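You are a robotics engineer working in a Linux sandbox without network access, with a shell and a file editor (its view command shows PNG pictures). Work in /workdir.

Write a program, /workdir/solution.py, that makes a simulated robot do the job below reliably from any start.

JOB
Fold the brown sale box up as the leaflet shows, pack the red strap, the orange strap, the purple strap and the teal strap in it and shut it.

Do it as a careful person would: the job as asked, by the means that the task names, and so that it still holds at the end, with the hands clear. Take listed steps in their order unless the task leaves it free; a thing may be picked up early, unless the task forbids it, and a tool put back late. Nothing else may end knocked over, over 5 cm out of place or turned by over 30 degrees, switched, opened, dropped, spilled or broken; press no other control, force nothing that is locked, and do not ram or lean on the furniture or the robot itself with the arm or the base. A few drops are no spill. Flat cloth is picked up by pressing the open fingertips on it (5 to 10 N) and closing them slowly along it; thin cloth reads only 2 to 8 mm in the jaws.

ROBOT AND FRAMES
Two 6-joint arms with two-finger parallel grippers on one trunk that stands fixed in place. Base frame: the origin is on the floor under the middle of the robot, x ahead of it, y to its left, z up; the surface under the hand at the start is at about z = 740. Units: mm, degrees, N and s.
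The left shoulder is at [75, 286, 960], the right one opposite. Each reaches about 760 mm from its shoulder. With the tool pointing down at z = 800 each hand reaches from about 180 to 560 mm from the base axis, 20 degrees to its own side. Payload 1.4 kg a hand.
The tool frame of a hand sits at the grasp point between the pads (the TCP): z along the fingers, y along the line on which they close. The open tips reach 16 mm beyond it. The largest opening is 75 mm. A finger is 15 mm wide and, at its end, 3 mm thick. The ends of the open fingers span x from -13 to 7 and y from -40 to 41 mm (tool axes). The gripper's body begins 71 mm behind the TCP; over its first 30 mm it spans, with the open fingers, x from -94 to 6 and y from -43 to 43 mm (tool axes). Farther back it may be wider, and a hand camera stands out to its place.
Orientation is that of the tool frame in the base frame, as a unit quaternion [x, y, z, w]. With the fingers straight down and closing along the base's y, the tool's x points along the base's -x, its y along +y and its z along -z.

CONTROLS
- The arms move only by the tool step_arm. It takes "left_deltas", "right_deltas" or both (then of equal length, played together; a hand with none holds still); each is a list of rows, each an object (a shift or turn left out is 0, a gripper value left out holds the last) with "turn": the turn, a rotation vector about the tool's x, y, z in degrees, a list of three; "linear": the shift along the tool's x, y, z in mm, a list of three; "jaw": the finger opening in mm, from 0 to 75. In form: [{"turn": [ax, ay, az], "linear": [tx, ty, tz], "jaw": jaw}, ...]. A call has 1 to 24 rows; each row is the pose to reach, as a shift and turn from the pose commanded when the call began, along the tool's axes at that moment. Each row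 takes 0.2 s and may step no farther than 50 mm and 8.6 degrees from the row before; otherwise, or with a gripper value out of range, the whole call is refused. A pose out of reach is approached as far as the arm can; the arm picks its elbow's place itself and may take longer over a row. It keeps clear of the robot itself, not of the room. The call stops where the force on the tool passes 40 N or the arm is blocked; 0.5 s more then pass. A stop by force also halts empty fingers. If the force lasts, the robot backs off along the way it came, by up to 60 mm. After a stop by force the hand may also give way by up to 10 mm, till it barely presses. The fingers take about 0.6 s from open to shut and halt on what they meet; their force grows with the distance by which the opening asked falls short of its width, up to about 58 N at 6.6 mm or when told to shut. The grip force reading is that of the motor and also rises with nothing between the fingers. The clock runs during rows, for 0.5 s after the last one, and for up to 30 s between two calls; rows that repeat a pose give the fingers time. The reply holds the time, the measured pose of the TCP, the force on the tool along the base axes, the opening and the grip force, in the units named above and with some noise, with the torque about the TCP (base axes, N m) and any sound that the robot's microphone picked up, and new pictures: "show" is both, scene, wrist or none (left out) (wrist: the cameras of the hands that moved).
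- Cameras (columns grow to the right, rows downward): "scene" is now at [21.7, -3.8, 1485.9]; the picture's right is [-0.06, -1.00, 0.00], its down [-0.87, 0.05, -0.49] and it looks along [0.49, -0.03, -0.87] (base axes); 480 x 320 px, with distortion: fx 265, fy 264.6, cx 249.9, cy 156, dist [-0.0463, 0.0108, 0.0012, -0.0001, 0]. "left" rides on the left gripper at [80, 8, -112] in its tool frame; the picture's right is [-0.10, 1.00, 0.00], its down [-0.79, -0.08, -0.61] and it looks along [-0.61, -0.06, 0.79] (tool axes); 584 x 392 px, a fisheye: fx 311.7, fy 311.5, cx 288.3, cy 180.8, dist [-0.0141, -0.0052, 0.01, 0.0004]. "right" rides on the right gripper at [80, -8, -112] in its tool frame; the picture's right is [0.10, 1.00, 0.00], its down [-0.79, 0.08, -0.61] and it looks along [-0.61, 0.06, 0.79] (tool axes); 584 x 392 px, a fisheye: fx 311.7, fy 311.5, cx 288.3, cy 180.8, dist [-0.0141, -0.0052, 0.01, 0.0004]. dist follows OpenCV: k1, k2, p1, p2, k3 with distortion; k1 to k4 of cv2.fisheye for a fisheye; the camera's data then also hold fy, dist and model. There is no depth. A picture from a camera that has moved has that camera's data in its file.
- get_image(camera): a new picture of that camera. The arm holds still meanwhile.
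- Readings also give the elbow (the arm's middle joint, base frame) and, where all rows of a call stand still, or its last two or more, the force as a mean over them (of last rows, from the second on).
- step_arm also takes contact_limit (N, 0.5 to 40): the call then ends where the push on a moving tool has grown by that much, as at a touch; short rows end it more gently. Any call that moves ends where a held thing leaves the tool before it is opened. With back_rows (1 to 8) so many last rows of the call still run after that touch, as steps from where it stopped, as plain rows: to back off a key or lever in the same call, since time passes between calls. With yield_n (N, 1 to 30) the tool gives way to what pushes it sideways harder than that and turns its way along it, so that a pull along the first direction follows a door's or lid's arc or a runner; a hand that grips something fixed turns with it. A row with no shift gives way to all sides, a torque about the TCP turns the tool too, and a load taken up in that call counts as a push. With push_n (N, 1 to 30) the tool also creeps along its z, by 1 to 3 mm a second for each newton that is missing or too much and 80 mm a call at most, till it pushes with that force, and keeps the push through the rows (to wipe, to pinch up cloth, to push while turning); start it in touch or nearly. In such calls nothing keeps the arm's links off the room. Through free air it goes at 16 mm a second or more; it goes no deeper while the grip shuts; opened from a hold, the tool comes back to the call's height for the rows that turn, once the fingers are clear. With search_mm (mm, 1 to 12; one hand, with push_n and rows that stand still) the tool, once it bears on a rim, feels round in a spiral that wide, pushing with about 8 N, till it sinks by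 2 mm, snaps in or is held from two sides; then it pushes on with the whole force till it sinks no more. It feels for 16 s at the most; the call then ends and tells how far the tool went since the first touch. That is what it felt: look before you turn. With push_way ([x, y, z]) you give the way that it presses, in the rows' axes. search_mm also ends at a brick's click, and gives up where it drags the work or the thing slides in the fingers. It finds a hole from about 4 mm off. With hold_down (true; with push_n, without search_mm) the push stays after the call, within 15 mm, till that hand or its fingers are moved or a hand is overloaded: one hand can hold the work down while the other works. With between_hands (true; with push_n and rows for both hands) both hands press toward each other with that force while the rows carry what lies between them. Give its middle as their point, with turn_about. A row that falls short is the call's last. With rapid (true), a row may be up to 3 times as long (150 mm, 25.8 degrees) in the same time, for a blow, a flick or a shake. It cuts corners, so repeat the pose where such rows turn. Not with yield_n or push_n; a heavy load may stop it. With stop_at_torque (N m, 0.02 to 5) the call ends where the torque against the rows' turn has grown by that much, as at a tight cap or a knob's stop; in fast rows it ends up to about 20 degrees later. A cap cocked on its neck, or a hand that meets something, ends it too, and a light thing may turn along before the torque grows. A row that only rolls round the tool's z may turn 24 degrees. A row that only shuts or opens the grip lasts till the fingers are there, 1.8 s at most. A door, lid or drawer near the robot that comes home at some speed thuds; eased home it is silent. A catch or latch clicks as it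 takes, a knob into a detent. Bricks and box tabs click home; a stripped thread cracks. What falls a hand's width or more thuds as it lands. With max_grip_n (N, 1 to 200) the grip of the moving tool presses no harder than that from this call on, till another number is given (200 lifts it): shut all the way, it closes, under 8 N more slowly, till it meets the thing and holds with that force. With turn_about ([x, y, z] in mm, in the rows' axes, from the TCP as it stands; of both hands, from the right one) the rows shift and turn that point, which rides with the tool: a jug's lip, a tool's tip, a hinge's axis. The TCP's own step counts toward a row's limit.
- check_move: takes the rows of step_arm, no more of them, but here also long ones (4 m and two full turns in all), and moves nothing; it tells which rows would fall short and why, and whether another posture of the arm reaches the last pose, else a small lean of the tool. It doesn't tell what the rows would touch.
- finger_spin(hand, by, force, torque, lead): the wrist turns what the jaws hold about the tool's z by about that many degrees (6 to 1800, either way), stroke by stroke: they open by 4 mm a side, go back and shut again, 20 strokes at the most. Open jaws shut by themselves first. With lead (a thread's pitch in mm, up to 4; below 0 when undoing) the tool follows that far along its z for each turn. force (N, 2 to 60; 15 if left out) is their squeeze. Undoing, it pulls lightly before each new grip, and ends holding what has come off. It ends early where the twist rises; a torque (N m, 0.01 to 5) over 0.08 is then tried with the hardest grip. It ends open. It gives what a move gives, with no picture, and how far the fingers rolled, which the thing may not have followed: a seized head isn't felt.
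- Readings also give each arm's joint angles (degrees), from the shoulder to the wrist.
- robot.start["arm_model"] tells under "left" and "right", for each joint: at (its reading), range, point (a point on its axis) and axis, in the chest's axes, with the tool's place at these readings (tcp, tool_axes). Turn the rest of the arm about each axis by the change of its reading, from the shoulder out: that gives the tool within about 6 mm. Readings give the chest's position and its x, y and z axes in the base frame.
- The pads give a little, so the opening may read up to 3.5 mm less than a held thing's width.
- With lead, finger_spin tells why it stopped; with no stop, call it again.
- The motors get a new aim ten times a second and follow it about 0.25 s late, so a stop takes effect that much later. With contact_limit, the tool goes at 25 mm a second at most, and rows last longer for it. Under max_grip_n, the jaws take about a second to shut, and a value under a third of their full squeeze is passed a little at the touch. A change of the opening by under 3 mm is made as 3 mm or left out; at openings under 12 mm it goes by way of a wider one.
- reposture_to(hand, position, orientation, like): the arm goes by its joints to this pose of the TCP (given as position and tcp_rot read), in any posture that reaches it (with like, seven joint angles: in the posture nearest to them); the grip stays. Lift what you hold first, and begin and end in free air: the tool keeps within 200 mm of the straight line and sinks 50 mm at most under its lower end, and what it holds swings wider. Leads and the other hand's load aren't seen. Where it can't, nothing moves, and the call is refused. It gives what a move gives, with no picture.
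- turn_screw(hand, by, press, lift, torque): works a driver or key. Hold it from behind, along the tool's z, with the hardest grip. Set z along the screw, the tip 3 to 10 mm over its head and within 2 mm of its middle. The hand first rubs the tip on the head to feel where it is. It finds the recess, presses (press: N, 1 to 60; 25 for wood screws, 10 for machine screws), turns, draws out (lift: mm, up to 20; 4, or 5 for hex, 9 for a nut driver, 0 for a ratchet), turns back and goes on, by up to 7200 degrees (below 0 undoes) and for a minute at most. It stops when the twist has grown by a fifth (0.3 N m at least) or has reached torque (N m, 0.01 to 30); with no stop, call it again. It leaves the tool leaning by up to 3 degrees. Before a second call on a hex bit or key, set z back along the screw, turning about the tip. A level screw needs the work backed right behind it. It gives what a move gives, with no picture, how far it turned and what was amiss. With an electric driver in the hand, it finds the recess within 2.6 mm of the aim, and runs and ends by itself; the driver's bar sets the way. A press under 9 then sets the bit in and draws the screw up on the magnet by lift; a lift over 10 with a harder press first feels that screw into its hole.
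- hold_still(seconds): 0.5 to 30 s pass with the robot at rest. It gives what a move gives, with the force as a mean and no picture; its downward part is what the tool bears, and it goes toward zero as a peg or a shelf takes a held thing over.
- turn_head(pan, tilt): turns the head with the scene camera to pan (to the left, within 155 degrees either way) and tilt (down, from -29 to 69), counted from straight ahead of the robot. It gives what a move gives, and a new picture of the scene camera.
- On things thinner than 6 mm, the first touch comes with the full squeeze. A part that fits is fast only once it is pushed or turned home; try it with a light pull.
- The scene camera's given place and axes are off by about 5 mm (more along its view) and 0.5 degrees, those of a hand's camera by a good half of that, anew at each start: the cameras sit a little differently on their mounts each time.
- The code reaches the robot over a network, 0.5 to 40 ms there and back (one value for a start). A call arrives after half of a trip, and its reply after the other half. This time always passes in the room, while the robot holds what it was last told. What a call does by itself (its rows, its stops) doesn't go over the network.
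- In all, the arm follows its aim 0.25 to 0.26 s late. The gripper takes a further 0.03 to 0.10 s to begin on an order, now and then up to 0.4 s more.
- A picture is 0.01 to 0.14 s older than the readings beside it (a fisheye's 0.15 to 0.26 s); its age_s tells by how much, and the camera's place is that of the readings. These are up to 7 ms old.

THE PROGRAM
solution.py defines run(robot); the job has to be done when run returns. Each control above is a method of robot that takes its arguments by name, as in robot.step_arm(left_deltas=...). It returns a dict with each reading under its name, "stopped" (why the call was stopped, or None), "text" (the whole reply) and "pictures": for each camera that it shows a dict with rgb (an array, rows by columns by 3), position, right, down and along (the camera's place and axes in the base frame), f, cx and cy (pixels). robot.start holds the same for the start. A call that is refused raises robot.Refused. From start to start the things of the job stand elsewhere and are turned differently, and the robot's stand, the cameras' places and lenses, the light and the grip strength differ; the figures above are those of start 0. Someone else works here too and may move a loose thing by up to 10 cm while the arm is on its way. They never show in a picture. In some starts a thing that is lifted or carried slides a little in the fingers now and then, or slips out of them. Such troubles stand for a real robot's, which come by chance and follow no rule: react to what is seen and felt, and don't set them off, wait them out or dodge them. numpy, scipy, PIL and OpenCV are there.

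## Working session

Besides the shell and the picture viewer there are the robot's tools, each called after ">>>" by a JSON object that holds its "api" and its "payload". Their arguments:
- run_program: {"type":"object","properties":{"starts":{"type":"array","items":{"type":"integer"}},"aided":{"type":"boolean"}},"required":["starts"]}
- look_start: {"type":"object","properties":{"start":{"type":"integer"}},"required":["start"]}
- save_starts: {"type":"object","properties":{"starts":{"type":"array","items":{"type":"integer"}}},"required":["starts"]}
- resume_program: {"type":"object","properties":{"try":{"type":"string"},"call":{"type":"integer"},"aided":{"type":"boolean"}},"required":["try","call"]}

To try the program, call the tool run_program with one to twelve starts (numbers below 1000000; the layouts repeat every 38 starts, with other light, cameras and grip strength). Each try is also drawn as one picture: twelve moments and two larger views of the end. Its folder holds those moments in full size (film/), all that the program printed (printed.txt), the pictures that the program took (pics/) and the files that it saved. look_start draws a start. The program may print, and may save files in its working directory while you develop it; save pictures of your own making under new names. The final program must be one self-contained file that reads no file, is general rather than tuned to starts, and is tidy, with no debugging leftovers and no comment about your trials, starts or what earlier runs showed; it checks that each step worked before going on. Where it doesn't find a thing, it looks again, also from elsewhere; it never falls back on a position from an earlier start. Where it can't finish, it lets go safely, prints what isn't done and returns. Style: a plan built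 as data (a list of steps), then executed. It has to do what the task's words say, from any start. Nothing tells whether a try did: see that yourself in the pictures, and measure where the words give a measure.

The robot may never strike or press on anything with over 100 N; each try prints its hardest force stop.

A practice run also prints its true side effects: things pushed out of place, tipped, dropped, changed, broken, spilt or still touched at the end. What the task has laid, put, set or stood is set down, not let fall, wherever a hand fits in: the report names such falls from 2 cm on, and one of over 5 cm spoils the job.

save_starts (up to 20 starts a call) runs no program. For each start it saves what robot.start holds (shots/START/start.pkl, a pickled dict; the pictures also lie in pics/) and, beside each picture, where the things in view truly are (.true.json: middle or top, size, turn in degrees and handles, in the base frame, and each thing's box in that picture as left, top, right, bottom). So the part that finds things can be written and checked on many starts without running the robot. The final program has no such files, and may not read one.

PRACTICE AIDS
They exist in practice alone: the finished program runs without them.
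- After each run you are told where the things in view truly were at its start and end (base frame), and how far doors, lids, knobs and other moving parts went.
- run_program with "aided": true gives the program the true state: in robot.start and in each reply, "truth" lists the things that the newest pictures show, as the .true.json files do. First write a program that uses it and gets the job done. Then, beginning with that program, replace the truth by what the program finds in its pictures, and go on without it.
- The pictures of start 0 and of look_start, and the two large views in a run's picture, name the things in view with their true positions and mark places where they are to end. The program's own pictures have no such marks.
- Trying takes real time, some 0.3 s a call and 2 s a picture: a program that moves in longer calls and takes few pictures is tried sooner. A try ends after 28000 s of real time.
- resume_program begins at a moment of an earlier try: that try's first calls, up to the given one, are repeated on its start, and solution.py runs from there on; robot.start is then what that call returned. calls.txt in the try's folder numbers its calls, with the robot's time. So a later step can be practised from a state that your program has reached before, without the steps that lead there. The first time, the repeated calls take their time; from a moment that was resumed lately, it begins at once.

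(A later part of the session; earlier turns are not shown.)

```bash
cd /workdir && cat src/c_model.py src/d_view.py src/e_world.py src/x_dev.py
```

```text
# The blank, flat, in the box frame: origin on the table under the middle of the base, the lid
# toward +y.  A panel is (parent, point on its crease, way from the crease to the panel, outline).
CARD = 2.8
SIDE, EAR, FRONT, TOP, INNER, BACK, LID, FLAP, WING = 81.5, 83.1, 86.7, 135.6, 142.3, 86.6, 135.6, 298.6, 77.2
SIDE_EDGE, INNER_EDGE, FLAP_EDGE, WING_EDGE = 131., 188.5, 339., 118.


def both_sides(half):
    return half + [(-x, y) for x, y in half[::-1]]


PANELS = {
    'base': (None, None, None, both_sides([(SIDE, -FRONT), (SIDE, BACK)])),
    'front': ('base', (0, -FRONT), -Y, both_sides([(82.5, -TOP), (82.5, -FRONT)])),
    'top': ('front', (0, -TOP), -Y, both_sides([(79, -INNER), (79, -TOP)])),
    'inner': ('top', (0, -INNER), -Y, both_sides([(76.5, -INNER_EDGE), (79, -INNER)])),
    'back': ('base', (0, BACK), Y, both_sides([(82.5, BACK), (82.5, LID)])),
    'lid': ('back', (0, LID), Y, both_sides([(WING, LID), (WING, FLAP)])),
    'flap': ('lid', (0, FLAP), Y, both_sides([(73, FLAP), (61, FLAP_EDGE)]))}
for mark, s in (('+', 1), ('-', -1)):
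    for name, parent, crease, way, outline in (
            ('side', 'base', (SIDE, 0), s * X,
             [(SIDE, -EAR), (SIDE_EDGE, -EAR), (SIDE_EDGE, EAR), (SIDE, EAR)]),
            ('front ear', 'side' + mark, (0, -EAR), -Y,
             [(84.5, -EAR), (84.5, -141.3), (119.5, -141.3), (129.3, -123), (129.3, -EAR)]),
            ('back ear', 'side' + mark, (0, EAR), Y,
             [(84.5, EAR), (84.5, 139.5), (119.2, 139.5), (129.2, 120), (129.2, EAR)]),
            ('wing', 'lid', (WING, 0), s * X,
             [(WING, 140), (88.5, 146), (98, 155), (109.8, 171.5), (WING_EDGE, 187), (WING_EDGE, 276), (WING, 289.8)])):
        PANELS[name + mark] = (parent, (s * crease[0], crease[1]), way, [(s * x, y) for x, y in outline])
NAMES = list(PANELS)


def placed(angles):
    """Where each panel of the flat blank gets to when its creases stand at these angles."""
    out = {}
    for name, (parent, crease, way, _) in PANELS.items():
        out[name] = np.eye(4)
        if parent:
            pivot, R = vec(*crease, CARD / 2), rot(np.cross(way, Z), angles.get(name, 0.))
            out[name] = out[parent] @ frame(R, pivot - R @ pivot)
    return out


def family(name):
    return [name] + [n for child in NAMES if PANELS[child][0] == name for n in family(child)]


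def outline_marks(spacing=5.):
    """Points along all panel edges (flat blank), their outward normals and panel numbers; each panel's bounds."""
    points, normals, owners, walls = [], [], [], []
    for k, name in enumerate(NAMES):
        corners = np.array([(*c, CARD / 2) for c in PANELS[name][3]])
        walls.append([])
        for a, b in zip(corners, np.roll(corners, -1, 0)):
            out = unit(np.cross(b - a, Z))
            out *= np.sign(out @ (a - corners.mean(0)))
            walls[k].append((*out[:2], out @ a))
            count = int(np.linalg.norm(b - a) / spacing)
            for t in (np.arange(count) + .5) / max(count, 1):
                points.append(a + (b - a) * t), normals.append(out), owners.append(k)
    return np.array(points), np.array(normals), np.array(owners), [np.array(w) for w in walls]


MARKS, MARK_OUT, MARK_PANEL, WALLS = outline_marks()


def first_hit(panels, eye, targets):
    """How far along the rays from the eye through the targets the box is met (1: at the target)."""
    depth = np.full(len(targets), np.inf)
    for k, name in enumerate(NAMES):
        back = inv(panels[name])
        e, d = apply(back, eye), (targets - eye) @ back[:3, :3].T
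        for level in (0, CARD / 2, CARD):
            t = (level - e[2]) / np.where(np.abs(d[:, 2]) < 1e-9, 1e-9, d[:, 2])
            xy = e[:2] + t[:, None] * d[:, :2]
            hit = (t > 0) & (t < depth) & (xy @ WALLS[k][:, :2].T <= WALLS[k][:, 2]).all(1)
            depth[hit] = t[hit]
    return depth

# Hue, how far it may be off, least saturation and least brightness, once greys are made neutral.
COLOURS = {'card': (35, 8, .2, .15), 'red': (1, 12, .42, .2), 'orange': (21, 7.5, .5, .35),
           'purple': (263, 20, .3, .2), 'teal': (180, 16, .3, .2)}


class Picture:
    """One camera picture with its lens."""

    def __init__(self, data, hand=None):
        self.data, self.rgb, self.hand = data, np.asarray(data['rgb'], np.float32), hand and hand.name
        axes = np.array([data['right'], data['down'], data['along']], float).T
        self.pose = frame(expm(logm(axes)), data['position'])
        self.own = np.zeros(self.rgb.shape[:2], np.uint8)
        if hand:
            self.q, self.jaw, self.on_tool = hand.q, hand.width, inv(hand.reading) @ self.pose
            finger = vec((7, 0, 16), (7, 3, 16), (-5, 0, 16), (7, 30, -55), (-45, 0, -55), (7, 30, -72), (7, 0, -72))
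            body = [(x, y, z) for x in (8, -30) for y in (-60, -30, 0, 30, 60) for z in (-63, -120)]
            for part in [body] + [(finger + Y * self.jaw / 2) * (1, side, 1) for side in (-1, 1)]:
                pixels = self.project(apply(inv(self.on_tool), part)).astype(np.int32)
                cv2.fillConvexPoly(self.own, cv2.convexHull(pixels), 1)
            self.own = cv2.dilate(self.own, np.ones((9, 9)))
        smooth = cv2.GaussianBlur(self.rgb, (0, 0), .7)
        self.light = smooth.mean(2)
        self.brown = (smooth[..., 0] - smooth[..., 2]) / (self.light + 10)
        grey = (np.ptp(smooth, axis=2) < .3 * smooth.max(2)) & (self.light > .3 * np.percentile(self.light, 95))
        self.hsv = cv2.cvtColor(smooth / np.median(smooth[grey], 0), cv2.COLOR_RGB2HSV)

    def mask(self, colour):
        hue, within, saturation, value = COLOURS[colour]
        return np.float32((np.abs(wrap(self.hsv[..., 0] - hue)) < within) & (self.hsv[..., 1] > saturation)
                          & (self.hsv[..., 2] > value))

    def project(self, P):
        """Pixels of points given in the camera's own axes."""
        c, k = self.data, self.data['dist']
        x, y, z = np.moveaxis(P, -1, 0)
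        if c['model'] == 'fisheye':
            r = np.hypot(x, y) + 1e-9
            t = np.arctan2(r, z)
            scale = t * np.polyval([k[3], k[2], k[1], k[0], 1], t * t) / r
            u, v = x * scale, y * scale
        else:
            a, b = x / np.maximum(z, 1), y / np.maximum(z, 1)
            r2 = np.minimum(a * a + b * b, 2.5)
            scale = np.polyval([k[4], k[1], k[0], 1], r2)
            u = a * scale + 2 * k[2] * a * b + k[3] * (r2 + 2 * a * a)
            v = b * scale + k[2] * (r2 + 2 * b * b) + 2 * k[3] * a * b
        return np.stack([c['cx'] + c['f'] * u, c['cy'] + c['fy'] * v], -1)

    def sample(self, layer, uv, outside=np.nan):
        return map_coordinates(layer, [uv[..., 1], uv[..., 0]], order=1, cval=outside)

    def finger_end(self, guess):
        """Pixel of the dark fingertip that stands out upward near the guess, or None."""
        u, v = np.round(guess).astype(int)
        patch = self.rgb[v - 22:v + 34, u - 30:u + 31].mean(2)
        dark, clear = np.percentile(patch[-8:], 10), np.median(patch[:8])
        if clear < 1.5 * dark:
            return None
        _, labels = cv2.connectedComponents((patch < .65 * dark + .35 * clear).astype(np.uint8))
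        finger = labels == labels[-3, patch[-3].argmin()]
        top = np.flatnonzero(finger.any(1))[0]
        if not 4 < top < 44:
            return None
        middle = int(np.flatnonzero(finger[top + 2]).mean())
        if not 8 < middle < 52:
            return None
        end = patch[top - 4:top + 7, middle - 8:middle + 9]
        dark, clear = np.sort(end[-2:].ravel())[:4].mean(), np.median(end[:2])
        cover = np.clip(1.4 * (clear - end) / (clear - dark) - .2, 0, 1)
        row = np.interp(3, np.maximum.accumulate(cover.sum(1)), np.arange(11))
        band = cover[int(row) + 1:int(row) + 4].sum(0)
        if not 9 < band.sum() < 27:
            return None
        return vec(u - 38 + middle + band @ np.arange(17) / band.sum(), v - 26 + top + row)

    def card_edges(self, pixels, normals, reach):
        """Looks along each normal for the step from card to background.  Returns how far off it
        lies, where one was found, and where neither the frame nor a gripper is in the way."""
        far = np.ceil(reach.max(initial=3))
        steps = np.arange(-far - 4, far + 4.1, .5)
        lines = pixels[:, None] + normals[:, None] * steps[:, None]
        brown, light = self.sample(self.brown, lines), self.sample(self.light, lines)
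        drop = brown[:, 4:-12] - brown[:, 12:-4]
        usable = np.isfinite(drop) & (np.abs(steps[8:-8]) <= reach[:, None])
        drop = np.where(usable, drop, -1)
        rows, best = np.arange(len(pixels)), (drop - .002 * np.abs(steps[8:-8])).argmax(1)
        around = rows[:, None], best[:, None] + np.arange(17)
        edge, step = (brown * (light + 10))[around], brown[around][:, :3].mean(1) - brown[around][:, -3:].mean(1)
        inside, outside = edge[:, :3].mean(1), edge[:, -3:].mean(1)
        part = np.clip((edge[:, 2:-2] - outside[:, None]) / (inside - outside + 1e-9)[:, None], 0, 1).sum(1)
        miss = steps[best + 2] + .5 * (part - .5)
        free = self.sample(self.own, pixels, 1) == 0
        found = free & (drop[rows, best] > .2) & (step > .2) & (inside > 1.4 * outside)
        card = np.median(light[rows, best][found]) if found.any() else 100
        middle = len(steps) // 2
        return miss, found, found | free & (light[:, middle - 8:middle + 9].min(1) > .55 * card)

    def edge_strength(self, pixels, normals, bare):
        """From 0 to 1, how clearly an edge of card shows at each pixel: by colour against the bare
        background, by shade against other card.  NaN where the frame or a gripper is in the way."""
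        lines = pixels[:, None] + normals[:, None] * vec(-3.5, -1.5, 1.5, 3.5)[:, None]
        brown, light = self.sample(self.brown, lines), np.log(self.sample(self.light, lines) + 5)
        colour, shade = brown[:, :2] - brown[:, :1:-1], np.abs(light[:, :2] - light[:, :1:-1])
        strength = np.clip(np.where(bare[:, None], colour / .3, shade / .25), 0, 1).mean(1)
        gripper = (self.sample(self.hsv[..., 2], lines) < .45) & (brown < .3)
        hidden = (self.sample(self.own, pixels, 1) > 0) | gripper[:, 0] | gripper[:, -1] & ~bare
        return np.where(hidden, np.nan, strength)

CELL = 3.
GRID = np.stack(np.meshgrid(np.arange(100, 860, CELL), np.arange(-620, 620, CELL), [0], indexing='ij'), -1)[:, :, 0]
STRAP_RADIUS, STRAP_HEIGHT = 25., 20.


class World:
    """What is known of the box and of the robot's own errors, as one Kalman filter."""
    BOX, SCENE = slice(0, 3), slice(27, 33)
    OFFSET = {'left': slice(3, 9), 'right': slice(9, 15)}
    REST = {'left': slice(15, 21), 'right': slice(21, 27)}
    CREASE = {name: 32 + k for k, name in enumerate(NAMES) if k}
    REST_SPREAD = vec(1.2, 1.2, 1.2, .004, .004, .004)
    SURE = np.radians(3)

    def __init__(self, start):
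        self.chain = {hand: Chain(start, hand) for hand in HANDS}
        self.mount = {hand: np.zeros(6) for hand in HANDS}
        self.seen_at = {hand: np.zeros(6) for hand in HANDS}
        self.x, self.mirror = np.zeros(32 + len(NAMES)), 1
        offsets = np.radians([1, 1, 1.5, 2.5, 2, 2])
        self.P = np.diag(np.r_[30, 30, .1, offsets, offsets, self.REST_SPREAD, self.REST_SPREAD,
                               5, 5, 8, .01, .01, .01, [.003] * (len(NAMES) - 1)] ** 2)

    def box(self, x=None):
        """The box frame; mirrored if the lid lies to the robot's right, so that +x always points away."""
        x = self.x if x is None else x
        return TABLE @ frame(expm(Z * x[2]) * (1, self.mirror, 1), (x[0], x[1], 0))

    def angles(self, x=None):
        x = self.x if x is None else x
        return {name: np.degrees(x[i]) for name, i in self.CREASE.items()}

    def tool(self, hand, q, x=None):
        """True pose of the tool at joint readings q."""
        x = self.x if x is None else x
        return nudge(self.chain[hand].forward(q + x[self.OFFSET[hand]])[0], x[self.REST[hand]])

    def joints(self, hand, T, q=None):
        """Joint readings that truly put the tool at T, and the room left to the limits."""
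        offset = self.x[self.OFFSET[hand]]
        q, room = self.chain[hand].solve(nudge(T, -self.x[self.REST[hand]]), None if q is None else q + offset, offset)
        return q - offset, room

    def loosen(self, shift=3., turn=1.5):
        self.P[self.BOX, self.BOX] += np.diag(vec(shift, shift, np.radians(turn)) ** 2)

    def expect(self, name, angle, spread):
        i = self.CREASE[name]
        self.P[i], self.P[:, i] = 0, 0
        self.x[i], self.P[i, i] = np.radians(angle), np.radians(spread) ** 2

    def camera(self, view, x=None):
        """True pose of a view's camera, the point about which its errors turn it, and how it
        moves with the filter's state."""
        x = self.x if x is None else x
        follows = np.zeros((6, len(x)))
        if view.hand is None:
            follows[:, self.SCENE] = np.eye(6)
            pose = nudge(view.pose, x[self.SCENE])
            return pose, pose[:3, 3], follows
        follows[:, self.OFFSET[view.hand]] = self.chain[view.hand].forward(view.q + x[self.OFFSET[view.hand]])[1]
        follows[:, self.REST[view.hand]] = np.eye(6)
        T = self.tool(view.hand, view.q, x)
        return T @ nudge(view.on_tool, self.mount[view.hand]), T[:3, 3], follows

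    def calibrate_mount(self, views):
        """Places a hand's camera on its tool by where the open fingertips show in its pictures."""
        ends = [vec(6.3, side * (views[0].jaw / 2 + 1.7), 15) for side in (-1, 1)]
        pixels = lambda d: views[0].project(apply(inv(nudge(views[0].on_tool, np.r_[d, 0, 0, 0])), ends))
        found = [[p for p in (view.finger_end(guess) for view in views) if p is not None] for guess in pixels([0] * 3)]
        if all(found):
            found, d = np.array([np.median(f, 0) for f in found]), np.zeros(3)
            for _ in range(3):
                J = np.array([(pixels(d + step) - pixels(d)).ravel() for step in np.eye(3)]).T
                d += np.linalg.solve(J.T @ J + .02 * np.eye(3), J.T @ (found - pixels(d)).ravel() - .02 * d)
            self.mount[views[0].hand][:3] = d

    def unsure(self):
        return [name for name, i in self.CREASE.items() if self.P[i, i] > self.SURE ** 2]

    def marks(self, x=None, which=slice(None)):
        """Places, outward ways and panel normals of the outline marks, in the box frame."""
        panels = placed(self.angles(x))
        T = np.array([panels[name] for name in NAMES])[MARK_PANEL[which]]
        turned = lambda v: np.einsum('nij,nj->ni', T[:, :3, :3], v[which])
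        return turned(MARKS) + T[:, :3, 3], turned(MARK_OUT), T[:, :3, 2]

    def outline(self, view, x, names):
        """The marks of these panels that stand out from what is behind them: numbers, places, pixels,
        outward normals in the picture, and whether it is the bare background that is behind them."""
        marks = np.flatnonzero(np.isin(MARK_PANEL, [NAMES.index(name) for name in names]))
        to_camera = inv(self.camera(view, x)[0]) @ self.box(x)
        eye, (P, out, up) = inv(to_camera)[:3, 3], self.marks(x, marks)
        across = unit(np.cross(np.cross(up, out), P - eye))
        across *= np.sign((across * out).sum(1))[:, None]
        P += up * (CARD / 2 * np.sign((across * up).sum(1)))[:, None]
        step = across * np.linalg.norm(P - eye, axis=1)[:, None]
        behind = first_hit(placed(self.angles(x)), eye, np.r_[P + .004 * step, P + .02 * step]).reshape(2, -1).min(0)
        pixels = view.project(apply(to_camera, P))
        normals = unit(view.project(apply(to_camera, P + across)) - pixels)
        return [a[behind > 1.025] for a in (marks, apply(self.box(x), P), pixels, normals, np.isinf(behind))]

    def slopes(self, view, x, P, marks, normals):
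        """How the marks move along their normals in the picture with the filter's state."""
        camera, centre, follows = self.camera(view, x)
        pixels = lambda P: (view.project(apply(inv(camera), P)) * normals).sum(1)
        now = pixels(P)
        g = np.array([(pixels(P + .1 * axis) - now) / .1 for axis in np.eye(3)]).T
        box, panels = self.box(x), placed(self.angles(x))
        J = -np.c_[g, np.cross(P - centre, g)] @ follows
        J[:, :2], J[:, 2] = g[:, :2], np.cross(P - box[:3, 3], g)[:, 2]
        for name, i in self.CREASE.items():
            _, crease, way, _ = PANELS[name]
            T = box @ panels[name]
            moves = np.isin(MARK_PANEL[marks], [NAMES.index(n) for n in family(name)])
            axis = self.mirror * T[:3, :3] @ np.cross(way, Z)
            J[:, i] = moves * (np.cross(P - apply(T, (*crease, CARD / 2)), g) @ axis)
        return J

    def age(self, hand, q):
        """The part of an arm's error that the joint offsets leave over fades as the arm moves."""
        keep, i = np.exp(-np.linalg.norm(q - self.seen_at[hand]) / .5), self.REST[hand]
        self.x[i] *= keep
        self.P[i] *= keep
        self.P[:, i] *= keep
        self.P[i, i] += (1 - keep ** 2) * np.diag(self.REST_SPREAD ** 2)
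        self.seen_at[hand] = q

    def fit(self, view, x):
        """Best state for this view, searched from x; its covariance; the share of the outline that
        shows where it should.  Panels on unsure creases are left out."""
        known, names = np.linalg.inv(self.P), set(NAMES).difference(*map(family, self.unsure()))
        for most in (36, 24, 14, 8, 5, 3, 3):
            *found, bare = self.outline(view, x, names)
            marks, P, pixels, normals = (a[bare] for a in found)
            if not len(marks):
                return x, self.P, 0
            J = self.slopes(view, x, P, marks, normals)
            reach = np.clip(2 + 3 * np.sqrt(np.einsum('ij,jk,ik->i', J, self.P, J)), 3, most)
            miss, found, in_view = view.card_edges(pixels, normals, reach)
            J, miss, reach, step = J[found], miss[found], reach[found], np.zeros(len(x))
            for tight in (1.5, 2.5, 4, 5):
                weight = 1 / (1 + ((miss - J @ step) / np.maximum(.8, reach / tight)) ** 2)
                weight /= np.maximum(1, reach / 4) ** 2
                spread = np.linalg.inv(known + J.T @ (J * weight[:, None]))
                step = spread @ (J.T @ (weight * miss) - known @ (x - self.x))
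            x = x + step
        return x, (spread + spread.T) / 2, (np.abs(miss - J @ step) < 1.5).sum() / max(in_view.sum(), 30)

    def search_crease(self, view, x, name):
        """The angle at which the edges of a panel, and of those on it, show best; None if none stands out."""
        i, x = self.CREASE[name], x.copy()
        names = set(family(name)).difference(*[family(n) for n in self.unsure() if n in family(name)[1:]])
        expected, spread = np.degrees(self.x[i]), np.degrees(np.sqrt(self.P[i, i]))
        angles, scores = np.arange(max(expected - 2.5 * spread, -35), expected + 2.5 * spread, 1.5), []
        for angle in angles:
            x[i] = np.radians(angle)
            strength = view.edge_strength(*self.outline(view, x, names)[2:])
            scores.append(np.nansum(strength - .35) - .5 * ((angle - expected) / spread) ** 2)
        return angles[np.argmax(scores)] if max(scores) > 3 else None

    def update(self, view):
        """Takes a view in, if the box shows in it about where it should."""
        if view.hand:
            self.age(view.hand, view.q)
        x, spread, share = self.fit(view, self.x)
        unsure = self.unsure()
        if share > .5 and unsure:
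            for name in unsure:
                angle = None if name in sum((family(n)[1:] for n in self.unsure()), []) else self.search_crease(view, x, name)
                if angle is not None:
                    self.expect(name, angle, 2)
                    x[self.CREASE[name]] = np.radians(angle)
            x, spread, share = self.fit(view, x)
        if share > .5:
            self.x, self.P = x, spread
        return share > .5

    def from_above(self, view, layer, level=0):
        """A layer of the view as it would lie on the GRID at this height over the table."""
        points = apply(inv(self.camera(view)[0]) @ TABLE, GRID + level * Z)
        return view.sample(layer, view.project(points), 0) * (points[..., 2] > 0)

    def search_box(self, view, turns):
        """Puts the box where its shape, turned by one of these angles, covers the most card in the view."""
        card, half = np.float32(self.from_above(view, view.mask('card')) - .4), 130
        around = np.stack(np.meshgrid(*[CELL * np.arange(-half, half + 1)] * 2, [0], indexing='ij'), -1).reshape(-1, 3)
        eye = apply(inv(self.box()), self.camera(view)[0][:3, 3])
        shape = np.isfinite(first_hit(placed(self.angles()), eye, around * (1, self.mirror, 1)))
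        shape = np.float32(shape.reshape(2 * half + 1, -1))
        shape = 2 * shape - cv2.dilate(shape, np.ones((15, 15)))
        turned = lambda turn: cv2.warpAffine(shape, cv2.getRotationMatrix2D((half, half), turn, 1), shape.shape)
        scores = np.array([cv2.filter2D(card, -1, turned(turn), borderType=cv2.BORDER_CONSTANT) for turn in turns])
        k, row, column = np.unravel_index(scores.argmax(), scores.shape)
        yaw = wrap(turns[k])
        if abs(yaw) > 90:
            yaw, self.mirror = wrap(yaw + 180), -self.mirror
        self.x[self.BOX] = *GRID[row, column, :2], np.radians(yaw)
        self.loosen(8, 3)

    def find_strap(self, view, colour):
        """Middle of the coiled strap of this colour on the table, or None."""
        mask = np.float32(self.from_above(view, view.mask(colour), STRAP_HEIGHT / 2) > .5)
        radius = CELL * np.hypot(*np.mgrid[-16:17, -16:17])
        disc, ring = radius < STRAP_RADIUS, (radius > STRAP_RADIUS + 14) & (radius < STRAP_RADIUS + 23)
        score = cv2.filter2D(mask, -1, disc / disc.sum() - 2 * ring / ring.sum())
        if score.max() < .55:
            return None
        best = GRID[np.unravel_index(score.argmax(), score.shape)]
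        cells = GRID[(mask > 0) & (np.linalg.norm(GRID - best, axis=2) < STRAP_RADIUS + 14)]
        moments = cv2.moments(cv2.convexHull(np.float32(cells[:, :2])))
        return vec(moments['m10'], moments['m01'], 0) / moments['m00']

    def bare_table(self, view):
        """The x of the table's front edge, and for each cell the distance to anything but bare table."""
        saturation, value = (self.from_above(view, view.hsv[..., k]) for k in (1, 2))
        grey = (saturation < .12) & (value > .1)
        shade = np.log(np.where(grey, value, np.nan))[:, np.abs(GRID[0, :, 1]) < 380]
        step = np.abs(np.nan_to_num(shade[4:] - shade[:-4]))
        seen = np.isfinite(shade[4:] - shade[:-4]).sum(1)
        lines = GRID[4:, 0, 0][((step > .06).sum(1) > .6 * np.maximum(seen, 60)) & (GRID[4:, 0, 0] < self.x[0] - SIDE)]
        edge = lines.max(initial=GRID[0, 0, 0])
        usual = np.median(value[grey & (GRID[..., 0] > edge) & (np.linalg.norm(GRID[..., :2] - self.x[:2], axis=2) < 350)])
        bare = grey & (np.abs(value / usual - 1) < .3)
        return edge, CELL * cv2.distanceTransform(np.uint8(bare), cv2.DIST_L2, 5)

import pickle,copy
np.set_printoptions(precision=1,suppress=True,linewidth=200)
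TN={'left side':'side-','right side':'side+','left front ear':'front ear-','right front ear':'front ear+','left back ear':'back ear-','right back ear':'back ear+','front wall':'front','wall top':'top','inner wall':'inner','back wall':'back','lid':'lid','left lid wing':'wing-','right lid wing':'wing+','lid flap':'flap'}
SH=dict(zip(TN.values(),'S- S+ FE- FE+ BE- BE+ F T I B L W- W+ FL'.split()))
LOG=open('log.txt','w'); VERB=[0]
def note(*a): print(*a,file=LOG,flush=True)
class Spy:
    def __init__(s,robot):
        s.r=robot; s.start=robot.start; s.Refused=robot.Refused; s.raw={}; s.box=None; s.n=0; s.t=0; s.shown={}; s.things={}; s.mirror=1; s.see(robot.start)
    @property
    def ang(s): return {(k if s.mirror>0 else k.translate({43:45,45:43})):v for k,v in s.raw.items()}
    def see(s,r):
        s.t=r.get('time_s',s.t)
        for t in r.get('truth',[]):
            n=t['name'][15:]
            if t['name']=='brown sale box':
                s.box=t
                if s.n==0: s.mirror=1 if abs(t['yaw'])<90 else -1
            elif n in TN and 'now' in t: s.raw[TN[n]]=t['now']
            elif t['name'].endswith(' strap') and 'centre' in t: s.things[t['name'][:-6]]=t
        for l in r.get('text','').split('\n'):
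            if any(w in l for w in ('reach','heard')): note('   !!',l.replace('out of reach, approached as far as the arm can','OOR')[:130])
        if r.get('stopped'): note('   !! stop',s.n,r['stopped'][:75],*['%s %s F%s'%(h[0],r[h+'_position'],r[h+'_force']) for h in HANDS if h in r['stopped'] and 'held' not in r['stopped']])
    def __getattr__(s,k):
        def f(**kw):
            s.n+=1; r=getattr(s.r,k)(**kw); s.see(r); s.last=r; return r
        return f
    def news(s):
        ch={k:v for k,v in s.ang.items() if abs(v-s.shown.get(k,0))>1.4}; s.shown.update(ch)
        return ' '.join('%s %.0f'%(SH[k],v) for k,v in ch.items())+(' tilt%d'%s.box['tilt'] if s.box and s.box['tilt'] else '')
    def truth(s):
        b=s.box; return vec(*b['centre'][:2],wrap(b['yaw']+(s.mirror<0)*180)) if b else np.zeros(3)
SPY=[None]; VIEWS=[]; OFF=[np.zeros(3)]
def boxerr(w): return w.x[:3]*(1,1,57.3)-SPY[0].truth()
_update=World.update
def update(w,view):
    S=SPY[0]; uns=w.unsure(); pre={k:copy.deepcopy(v) for k,v in w.__dict__.items() if k!='chain'}; shares=[]; fit=w.fit
    def spyfit(v,x): o=fit(v,x); shares.append(o[2]); return o
    w.fit=spyfit; ok=_update(w,view); del w.fit
    a=w.angles(); T=S.ang; e=boxerr(w)
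    VIEWS.append(dict(pre=pre,view={k:(v if k!='data' else {**v,'rgb':None}) for k,v in view.__dict__.items() if k in('data','hand','q','jaw','on_tool','pose')},png=cv2.imencode('.jpg',np.asarray(view.data['rgb'])[...,::-1],[1,98,cv2.IMWRITE_JPEG_SAMPLING_FACTOR,cv2.IMWRITE_JPEG_SAMPLING_FACTOR_444])[1],own=np.packbits(view.own),ang=T,box=S.truth(),x=w.x.copy()))
    bad=[k for k in a if k in T and abs(a[k]-T[k])>5 and k not in w.unsure() and k not in uns]
    note('  v%d %s %s%s box %s err %s'%(len(VIEWS)-1,(view.hand or 's')[0],'/'.join('%.2f'%x for x in shares),'' if ok else ' FAIL',w.x[:3]*(1,1,57.3),e),' '.join('%s %s(%.0f)'%(SH[k],'?' if k in w.unsure() else '%.0f'%a[k],T.get(k,-99)) for k in uns),'| off:'*bool(bad),' '.join('%s %.0f(%.0f)'%(SH[k],a[k],T[k]) for k in bad))
    if ok: OFF[0]=e
    S.news(); return ok
World.update=update
_find=World.find_strap
def find_strap(w,view,colour):
    p=_find(w,view,colour); t=SPY[0].things.get(colour); note('  strap',colour,(view.hand or 's')[0],p if p is None else p[:2],t and (t['centre'],t['tilt'])); return p
World.find_strap=find_strap
_go=Hand.go
def go_(h,*aims,**k):
    _go(h,*aims,**k); S=SPY[0]; w=h.world; nw=S.news(); d=OFF[0]-boxerr(w)
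    if nw or VERB[0] or aims[-1].push.any():
        a=copy.copy(aims[-1]); a.point=a.point*(1,0,1)+Y*np.sign(a.point[1])*h.width/2; W=h.frame(k.get('within'))
        note('    %d %s d%s F%s w%.0f g%.0f %s%s'%(S.n,h.name[0],h.tip(a,k.get('within'))-a.tip,(W[:3,:3].T@h.force).round(0),h.width,S.last.get(h.name+'_grasp_force',0),'box%+.0f%+.0f%+.0f° '%tuple(d) if np.abs(d).max()>2 else '',nw))
Hand.go=go_
def snapshot(job,k):
    S=job.robot
    st=dict(k=k,start={k:S.start[k] for k in ('arm_model','chest axes','chest position')},w={k:v for k,v in job.world.__dict__.items() if k!='chain'},spy={k:getattr(S,k) for k in ('n','raw','box','things','mirror')},off=OFF[0],
        job={k:v for k,v in job.__dict__.items() if k not in('robot','world','left','right','hands','seen')})
    st['job']['bare']=None if job.bare is None else np.minimum(job.bare,255).astype(np.uint8)
    for h in job.hands: st[h.name]={k:v for k,v in h.__dict__.items() if k not in('robot','world','chain','other')}
    pickle.dump(st,open('s%02d.pkl'%k,'wb'))
def restore(robot):
    if STATE: robot.start.update({k:v for k,v in STATE['start'].items() if k not in robot.start})
    S=SPY[0]=Spy(robot)
    if STATE: rd=Hand.read; Hand.read=lambda h,r:h.__dict__.update(STATE[h.name])
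    job=Job(S)
    if STATE:
        Hand.read=rd; S.__dict__.update(STATE['spy']); job.world.__dict__.update(STATE['w']); job.__dict__.update(STATE['job']); OFF[0]=STATE['off']
        if job.bare is not None: job.bare=job.bare.astype(float)
        for h in job.hands: h.__dict__.update(STATE[h.name])
    return job
_print=print
def print(*a,**k):
    _print(*a,**k)
    if 'file' not in k: note(*a)
def steps(job,first,last):
    S=job.robot
    for k in range(first,min(last+1,len(PLAN))):
        snapshot(job,k); note('== %d %s | call %d t%.0f'%(k,PLAN[k].text,S.n,S.t),'edge %s work %s'%(job.edge,job.work) if k==1 else '')
        if not carry_out(job,PLAN[k]): print('FAILED',k,PLAN[k].text); return False
    snapshot(job,k+1); note('== %d | call %d t%.0f'%(k+1,S.n,S.t)); return True
def run(robot):
    job=restore(robot)
    try: go(job,STATE['k'] if STATE else 0)
    finally: pickle.dump((job.robot.start['arm_model'],job.robot.start['chest axes'],job.robot.start['chest position'],VIEWS),open('views.pkl','wb'))
```

```bash
cd /workdir && sed -n 1,200p old/x_ops.py | cut -c1-220; ls runs | tail -50 | tr '\n' ' '
```

```text
cos=lambda a:np.cos(np.radians(a)); sin=lambda a:np.sin(np.radians(a))
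def stroke(D,h,name,c,n,L,R0,goal=160,rest=None,press=23,roll=30,flat=25,dwell=20,grip=11):
    rho=D.r.ang.get(name,0) if rest is None else rest
    d=min(70.5-L*cos(rho)-(2 if rho>20 else 0),54); f=-int(np.sign(R0[:,1]@n)); axis=np.cross(n,Z); Rt=lambda a:rot(axis,a)@R0
    p=c-d*n+CARD*Z; F=-press*Z; hover=max(45,L*sin(rho)+22); th0=-4.3 if rho<8 else -1 if rho<20 else 0
    def rep(a):
        t=apply(inv(D.truebox()@D.off)@h.pose(),(0,f*h.width/2,16)); G=h.force@D.w.box()[:3,:3]
        return ' |%d w%.0f x%.0f z%.1f F%.0f,%.0f g%.0f %s'%(a,h.width,(c-t)@n,t[2],G@n,G[2],D.r.last[h.name+'_grasp_force'],D.r.news())
    def width(th,phi):
        if phi<90+th: return d*cos(th)+L*cos(phi-th)+1.4*sin(phi-th)-1.4*sin(th)
        return (d*sin(phi)+1.4+1.4*cos(phi))/sin(phi-th)
    early=6*(rho>=55)
    h.go(Aim(p+early*n+hover*Z,Rt(th0),75,f)); D.look(h,quiet=True); out=name
    h.go(Aim(p+early*n+(L*sin(rho)+9)*Z,Rt(th0),75,f,speed=80)); h.settle(1,3)
    if early: h.go(Aim(p+early*n+(L*sin(rho)-15)*Z,Rt(th0),75,f,speed=80),rest=0)
    if rho>8: h.go(Aim(p+6*Z,Rt(th0),75,f,speed=80)); h.settle()
    h.go(Aim(p,Rt(th0),75,f,speed=30),*[Aim(p,Rt(th0),75,f,F*k) for k in (.3,.55,.75,.9,1)],rest=1); out+=' d%d'%d+rep(th0)
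    if rho<55:
        s0=L*sin(rho)+2*(rho<8); phi=lambda th:th+np.degrees(np.arcsin(min(1,(s0+d*sin(th))/L)))
        w0=d+L*cos(rho)-2
        h.go(Aim(p,Rt(th0),L+3 if rho<8 else w0-6,f,F,span=w0),max_grip_n=grip,rest=3); out+=rep(th0)
        if rho<30: d=h.width+1.5-L*cos(rho); p[:2]=tipof(D,h,Aim(p,R0,h.width,f).point)[:2]
        path=[(th,min(h.width,width(th,phi(th))-2)) for th in (th0+2,3,6,10,15,20,25,roll)]
        h.go(*[Aim(p,Rt(th),np.clip(w-5,0,75),f,F,span=w,speed=30 if th<11 else 50) for th,w in path],rest=1,max_grip_n=grip); out+=rep(roll); a=roll
        if phi(roll)-roll>48 and goal>90:
            end=min(90+roll+np.degrees(np.arcsin((d*cos(roll)-7)/L)),goal)
            ws=np.linspace(h.width,width(roll,end),int((h.width-width(roll,end))/3.1)+1)[1:]
            for part in np.array_split(ws,2): h.go(*[Aim(p,Rt(roll),w,f,F) for w in part],rest=2,max_grip_n=30); out+=rep(end)
        h.go(*[Aim(p,Rt(roll),x,f,F) for x in np.linspace(min(75,h.width+4),75,4)],Aim(p,Rt(0),75,f,F*.5),Aim(p+max(hover,L+18)*Z,Rt(0),75,f,speed=120),rest=1)
    else:
        r=min(d-14,.72*L); F=F*.9
        def on(g):
            u,z=d+r*cos(g)+1.4*sin(g),r*sin(g)-1.4*cos(g)-1.4
            return np.degrees(np.arctan2(z,u)),min(75,np.hypot(u,z))
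        path=[*zip(np.linspace(0,on(100)[0],6)[1:],np.linspace(75,on(100)[1],6)[1:]),*[on(g) for g in (112,124,136,146,154)]]
        h.go(*[Aim(p,Rt(a),w,f,F,speed=70) for a,w in path],rest=2,max_grip_n=25); a,w=path[-1]; out+=rep(154)
        tip=lambda g:c+n*(r*cos(g)+1.4*sin(g))+Z*(1.4+r*sin(g)-1.4*cos(g))
        h.go(*[Aim(tip(154+(goal-154)*k),Rt(a+(3-a)*k),w,-f,-Z*np.interp(k,(0,1),(16,flat))) for k in np.linspace(0,1,6)[1:]],rest=dwell,max_grip_n=60); out+=rep(goal)
        h.go(Aim(tip(142),Rt(3),w,-f,speed=60),*[Aim(tip(g),Rt(3),w+(75-w)*k,-f,speed=100) for g,k in ((120,.5),(95,1),(65,1))],Aim(tip(65)+(L+20-tip(65)[2])*Z,Rt(3),75,-f,speed=120),rest=1)
    print(out,'| rest',D.r.news())

def crease(D,h,name,c,n,L,R0,goal,want,**k):
    for i in range(7):
        if D.r.ang.get(name,0)>=want: return
        stroke(D,h,name,c,n,L,R0,goal,**k)

def hold(D,h,p,R,force=12,jaw=75):
    h.go(Aim(vec(*p,90),R,jaw)); D.look(h,quiet=True); h.go(Aim(vec(*p,8),R,jaw,speed=100)); h.settle(2)
    h.go(Aim(vec(*p,CARD),R,jaw,speed=30),Aim(vec(*p,CARD),R,jaw,0,-force*Z),rest=1)
def unhold(D,h,z=90):
    T=inv(D.w.box())@h.pose(); p=apply(T,(0,0,16)); h.go(Aim(vec(p[0],p[1],z),T[:3,:3],h.jaw,speed=100),rest=0)



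def outward(D,h,p):
    d=D.w.box()[:3,:3].T@(apply(D.w.box(),p)-h.chain.points[0]); return np.degrees(np.arctan2(d[1],d[0]))

cos=lambda a:np.cos(np.radians(a)); sin=lambda a:np.sin(np.radians(a))
def ear(D,h,s,e,end=158):
    lean=max(0,42/np.tan(np.radians(D.r.ang['side+' if s>0 else 'side-'])))
    def aim(x,y,z,w,f,speed): return Aim(vec(s*(SIDE+x),e*(EAR+y),z)-(6.5-Aim(Z,R,0).point[0])*R[:,0],R,np.clip(w,0,75),f*s*int(np.sign(R[0,1])),speed=speed)
    def first(a,z=10,speed=70): return aim(np.interp(a,(0,30),(lean,0))-44*sin(a)+1.4*cos(a),44*cos(a)+1.4*sin(a),z,65,1,speed)
    def second(a,z=28,speed=70,y=0):
        off=np.interp(a,(135,155),(lean,1)); x=off-46*sin(a)+np.interp(a,(45,90,135),(5.5,2,-1.4))
        return aim(x,y or 46*cos(a)+1.4*sin(a),z,(off+np.interp(a,(30,80,130,150),(7,16,16,1.5))-x)/abs(R[0,1]),-1,speed)
    rest=D.r.ang[('back' if e>0 else 'front')+' ear'+('+' if s>0 else '-')]
    for tilt,az in [(t,a) for t in (0,10,20,30) for a in (85,78,71,64)]:
        R=tool(e*az,-e*90,tilt); a0=rest-14-.7*(90-az)*(s*e<0)
        if h.room([first(a0,70),first(95),second(20),second(end),second(60,70)])>4: break
    h.go(first(a0,70,200)); D.look(h,quiet=True); h.go(first(a0,10,100),rest=0)
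    out='ear t%d az%d'%(tilt,az)
    for a in (40,98):
        h.go(*[first(x) for x in np.linspace(a0,a,int((a-a0)/12)+2)[1:]],rest=1); out+=' | %d %s'%(a,D.r.news()); a0=a
    h.go(first(65,15,100),first(35,25,100),aim(-20,66,28,65,1,150),second(20,y=66,speed=150),second(20),rest=0); a0=20; out+=' | r %s'%D.r.news()
    for a in (80,130,end):
        h.go(*[second(x) for x in np.linspace(a0,a,int((a-a0)/12)+2)[1:]],rest=4 if a==end else 0,max_grip_n=25); out+=' | %d w%.0f %s'%(a,h.width,D.r.news()); a0=a
    h.go(second(145),second(130),second(110),second(85),second(65),second(65,70,150)); D.log(h,out+' |')
def front(D,h):
    def aim(y,z,t,w=0,speed=70): return Aim((0,y,z),tool(0,90,t),w,1,speed=speed)
    h.go(aim(-212,50,40,speed=200)); D.look(h,quiet=True); h.go(aim(-208,8,45)); h.settle(); h.go(aim(-200,3,45),aim(-182,3,45),rest=0); D.log(h,'in',1)
    h.go(*[aim(-FRONT-np.interp(a,(0,30),(92,85))*cos(a),1.4+87*sin(a),np.interp(a,(30,105),(45,25))) for a in (8,15,25,40,55,70,85,97)],rest=1); D.log(h,'arc',1)
    def over(G):
        T=np.interp(G,(45,105,180),(28,88,90)); F=np.interp(G,(45,70),(88,92)); r=31
        _,y,z=apply(placed(dict(front=F,top=T,inner=G-T))['inner'],(0,-INNER-r,0)); t=np.interp(G,(50,125),(22,0))
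        return aim(y+np.interp(G,(45,90),(-3,0)),z,t,np.clip((y+FRONT+np.interp(G,(90,115),(6,0)))/cos(t),0,75))
    for A in ((55,70),(85,100),(115,130),(145,160),(170,180)):
        h.go(*[over(G) for G in A],rest=2,max_grip_n=25); D.log(h,'top%d'%A[-1],1)
    h.go(Aim((0,-83.3,18),tool(0),0,0),rest=4,max_grip_n=30); D.log(h,'pinch',1)
    h.go(Aim((0,-83.3,18),tool(0),40,0),rest=3); D.log(h,'open',1)
    h.go(Aim((0,-83.3,90),tool(0),40,0)); D.log(h,'up',1)

def tipof(D,h,point): return apply(inv(D.w.box())@h.pose(),point)
def flatten(D,h,name,c,n,L,az,goal=151,dwell=10):
    rho=D.r.ang[name]; r=L-12
    def A(a,up=0,push=(0,0,0),speed=70): return Aim(c+n*(r*cos(a)+4*sin(a))+Z*(1.4+r*sin(a)-1.4*cos(a)+up),R,0,0,push,speed=speed)
    def angle():
        t=tipof(D,h,A(goal).point)-c; u,z=t@n-3,t[2]-1.4
        return np.degrees(np.arctan2(z,u)+1.4/np.hypot(u,z))
    for tilt in (0,8,16,24,32):
        R=tool(az,outward(D,h,c),tilt)
        if h.room([A(rho-25,45),A(goal)])>5: break
    h.go(A(rho-25,45,speed=200)); D.look(h,quiet=True); h.go(*[A(a) for a in np.linspace(rho-25,138,7)],A(goal,0,-n*4-Z*4),rest=2); out='flat t%d '%tilt
    for force in range(8,33,3):
        out+='|%.0f %s'%(angle(),D.r.news())
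        if angle()>goal-1.5: break
        h.go(A(goal,0,-n*5-Z*force),rest=1)
    play({h:[(h.sent,0)]*dwell}); out+=' |%.0f %s %s'%(angle(),D.r.news(),h.force)
    h.go(A(goal-5),*[A(a,speed=100) for a in (125,105,85,65)],A(65,40,speed=150),rest=1); D.log(h,out+' |')

def lift(D,h,c,n,L,R0,tau=6,push=10,down=5,upto=40,tag=''):
    f=int(np.sign(R0[:,1]@n)); R=rot(np.cross(n,Z),-tau)@R0
    def A(a,F=push,dn=0,out=0,up=0,speed=25):
        u=n*cos(a)+Z*sin(a)
        return Aim(c+u*(L+out)+Z*(3*sin(tau)+up),R,75,f,-u*F-Z*dn+(Z*cos(a)-n*sin(a))*min(a,8)/4*(F>0),speed=speed)
    h.go(A(0,0,0,8,45,200)); D.look(h,quiet=True); h.go(A(0,0,0,7,4,100)); h.settle()
    def rep(t):
        p=tipof(D,h,A(0).point)-c; return ' |%s r%.0f z%.1f F%.0f,%.0f %s'%(t,np.hypot(p@n,p[2])-L,p[2],h.force@D.w.box()[:3,:3]@n,h.force[2],D.r.news())
    h.go(A(0,0,down,6),A(0,down,down,3),A(0,down+3,down),A(0,push,down),A(0,push,down/2),rest=1); out=tag+rep('in')
    h.go(*[A(a*49/L) for a in (0,2,4,7,10,14)],rest=0); out+=rep(14)
    h.go(*[A(a,speed=50) for a in np.linspace(20*49/L,upto,4)],rest=1); out+=rep(upto)
    h.go(A(upto,0,0,0,0,50),A(upto*.6,0,0,8,0,100),A(upto,0,0,14,40,150),rest=0); D.log(h,out+' |')

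def lift2(D,h,upto=60,tau=6):
    R=rot(np.cross(-Y,Z),-tau)@tool(0); f=-1
    def A(G,F,dn=0,out=0,up=0,speed=25):
        fr=min(G*.27,12); inn=min(G*.3,13)
        p=apply(placed(dict(front=fr,top=G-fr-inn,inner=inn))['inner'],(0,-INNER_EDGE,0)); u=unit(p-vec(0,-FRONT,0))
        return Aim(p-out*Y+Z*(3*sin(tau)+up),R,75,f,-u*F-Z*dn+np.cross(u,X)*min(G,8)/4*(F>0),speed=speed)
    h.go(A(0,0,0,8,45,200)); D.look(h,quiet=True); h.go(A(0,0,0,7,4,100)); h.settle()
    h.go(A(0,0,5,6),A(0,5,5,3),A(0,8,5),A(0,10,5),A(0,10,2.5),rest=1); D.log(h,'in',f)
    h.go(*[A(G,10) for G in (0,2,4,7,10,14,20,28)],rest=0); D.log(h,'28',f)
    h.go(*[A(G,F,speed=50) for G,F in zip(np.linspace(38,upto+25,5),(9,7,5,4,3))],rest=4); D.log(h,'top',f)
    h.go(A(upto+25,0,0,0,0,50),A(upto*.6,0,0,10,0,100),A(upto*.6,0,0,20,0,150),rest=0); D.log(h,'off',f)

def upright(D,h,s,y=-30,az=90):
    c=vec(s*SIDE,y,0); n=s*X
    def A(x,z,speed=70): return Aim(c+n*(x+4.4)+Z*z,R,0,0,speed=speed)
    for tilt in (0,8,16,24,32):
        R=tool(az,outward(D,h,c),tilt)
        if h.room([A(16,80),A(-4,40)])>5: break
    h.go(A(16,80,200),A(16,40,100),A(-4,40,40),rest=2); o=D.r.news()
    h.go(A(10,40,40),A(10,80,150),rest=0); D.log(h,'upright t%d %s |'%(tilt,o))
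def front(D,h):
    def aim(y,z,t,w=0,speed=70,push=(0,0,0)): return Aim((0,y,z),tool(0,90,t),w,1,push,speed=speed)
    h.go(aim(-212,50,40,speed=200)); D.look(h,quiet=True); h.go(aim(-208,8,45)); h.settle(); h.go(aim(-200,3,45),aim(-180,3,45),rest=0); D.log(h,'in',1)
    h.go(*[aim(-FRONT-np.interp(a,(0,30,85),(90,82,78))*cos(a),1.4+np.interp(a,(30,85),(82,78))*sin(a),np.interp(a,(30,105),(45,25))) for a in (8,15,25,40,55,70,85,97)],rest=1); D.log(h,'arc',1)
    def over(T,I,r,t,push=0):
        G=T+I; _,y,z=apply(placed(dict(front=91,top=T,inner=I))['inner'],(0,-INNER-r,0))
        return aim(y,z,t,np.clip((y+FRONT+np.interp(G,(90,115),(6,0)))/cos(t),0,75),40,push*(Y*cos(G)-Z*sin(G)))
    for A in (((22,20,24,25,2),(35,20,24,25,3),(50,20,25,22,3),(65,20,26,18,3)),((80,20,28,15,3),(88,25,32,10,3)),((90,35,36,5,3),(90,45,39,2,3)),((90,55,40,0,3),(90,62,40,0,3))):
        h.go(*[over(*a) for a in A],rest=2,max_grip_n=25); D.log(h,'top%d %d'%A[-1][:2],1)
    D.mark('rolled')
    for g in (8,14,20,28,40):
        h.go(Aim((0,-88.1,13),tool(0),0,-1,span=0),rest=5,max_grip_n=g); D.log(h,'pinch%d'%g,1)
        if h.width<10: break
    h.view()
    h.go(Aim((0,-88.1,13),tool(0),30,-1,span=20),rest=3); D.log(h,'open',1)
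    h.go(Aim((0,-83.3,110),tool(0),40,0)); D.log(h,'up',1)

def press_at(D,h,p,R,force=12,jaw=75):
    p=vec(*p); h.go(Aim(p+70*Z,R,jaw)); D.look(h,quiet=True); h.go(Aim(p+6*Z,R,jaw,speed=100)); h.settle(1.5)
    h.go(Aim(p,R,jaw,speed=30),Aim(p,R,jaw,0,-force*Z),rest=1)
def raise_lid(D,h,top=44):
    def A(a,up,jaw,speed=100):
        T=placed(dict(back=a*.8,lid=a*.25))['lid']; return Aim(apply(T,(0,FLAP-1.5,14+up)),T[:3,:3]@tool(0,0,30),jaw,speed=speed)
    h.go(A(0,60,75,200)); D.look(h,quiet=True); h.go(A(0,40,36)); h.go(A(0,0,36)); h.go(A(0,0,0),rest=5,max_grip_n=15); D.log(h,'grasp')
    for a in (top/2,top): h.go(*[A(x,0,0) for x in np.linspace(a-top/2,a,4)[1:]],rest=2); D.log(h,'a%d'%a)
    h.go(*[A(x,0,0) for x in np.linspace(top,22,4)[1:]],A(22,0,40),rest=3); h.go(A(22,50,40)); D.log(h,'off')
def push_lid(D,h,Gs,r=135,first=False):
    def A(G,out=0,speed=100):
        T=placed(dict(back=min(G,90),lid=max(G-90,0)))['lid']
        return Aim(apply(T,(0,LID+r,-out)),rot(-X,np.interp(G,(45,90,160),(45,35,22)))@tool(0,0,10),0,-1,speed=speed)
    if first: h.go(Aim((0,340,200),tool(0,-90,20),0),Aim((0,335,45),tool(0,-90,45),0),rest=0)
    for G in Gs:
        h.go(*[A(g) for g in G],rest=2); D.log(h,'G%d'%G[-1])
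        if np.linalg.norm(h.force)>11: D.look(); raise Trouble('jam')
def raise_lid(D,h,s=-1,top=68,t1=10):
    def A(a,up,jaw,speed=100):
        T=placed(dict(back=a,lid=0))['lid']; R=tool(-90,90,np.interp(a,(0,top),(-15,t1)))
        return Aim(apply(T,(s*(WING-.5),240,26))+R[:,2]*(12-up),R,jaw,speed=speed)
    h.go(A(0,60,75,200)); D.look(h,quiet=True); h.go(A(0,40,36)); h.go(A(0,0,36)); h.go(A(0,0,0),rest=5,max_grip_n=8); D.log(h,'grasp')
    a0=0
    for a in (35,top): h.go(*[A(x,0,0) for x in np.linspace(a0,a,4)[1:]],rest=2); D.look(quiet=True); D.log(h,'a%d'%a); a0=a
    h.go(*[A(x,0,0) for x in np.linspace(top,28,4)[1:]],A(28,0,40),rest=3); h.go(A(28,60,40)); D.log(h,'off')
def unbend(D,h,c,n,R0,to=30):
    d=35; r=31; f=-int(np.sign(R0[:,1]@n)); axis=np.cross(n,Z); Rt=lambda a:rot(axis,a)@R0; p=c-d*n+CARD*Z; F=-18*Z
    h.go(Aim(p+70*Z,Rt(0),16,f)); D.look(h,quiet=True); h.go(Aim(p+7*Z,Rt(0),16,f,speed=80)); h.settle()
    h.go(Aim(p,Rt(0),16,f,speed=30),Aim(p,Rt(10),16,f,F),Aim(p,Rt(30),20,f,F),rest=1)
    def on(g):
        u,z=d+r*cos(g)-4*sin(g),r*sin(g); return min(30,np.degrees(np.arctan2(z,u))),min(75,np.hypot(u,z))
    h.go(*[Aim(p,Rt(a),w,f,F,speed=70) for a,w in map(on,np.linspace(100,to,9))],rest=5); D.log(h,'unbent',f)
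    h.go(Aim(p,Rt(20),20,f,F),Aim(p,Rt(0),20,f),Aim(p+70*Z,Rt(0),20,f)); D.log(h,'rest',f)
def shut(D,L,R):
    unhold(D,R,120); press_at(D,R,(0,-82.5,53),tool(90,90,48),12); D.log(R,'hold')
    push_lid(D,L,((12,20,35,50,65,80,92),(105,120),(135,142),(152,),(160,),(166,),(172,)),r=140,first=True); D.mark('tucked')
    R.go(Aim((0,-88,58),tool(90,90,48),75,speed=50),Aim((0,-130,75),tool(90,90,48),75))
    push_lid(D,L,((176,180),),r=140)
    Rr=rot(-X,22)@tool(0,0,10)
    for F in (10,24):
043_start1 044_start1 045_start1 046_start1 047_start1 048_start1 049_start1 050_start1 051_start1 052_start1 053_start1 054_start1 055_start1 056_start1 057_start1 058_start1 059_start1 060_start1 061_start1 062_start1 063_start1 064_start1 065_start1 066_start1 067_start1 068_start1 069_start1 070_start1 071_start1 072_start1 073_start1 074_start1 075_start1 076_start1 077_start1 078_start1 079_start1 080_start1 081_start1 082_start1 083_start1 084_start1 085_start17 085_start23 085_start26 086_start26 087_start26 088_start1 089_start1 090_start1 
```

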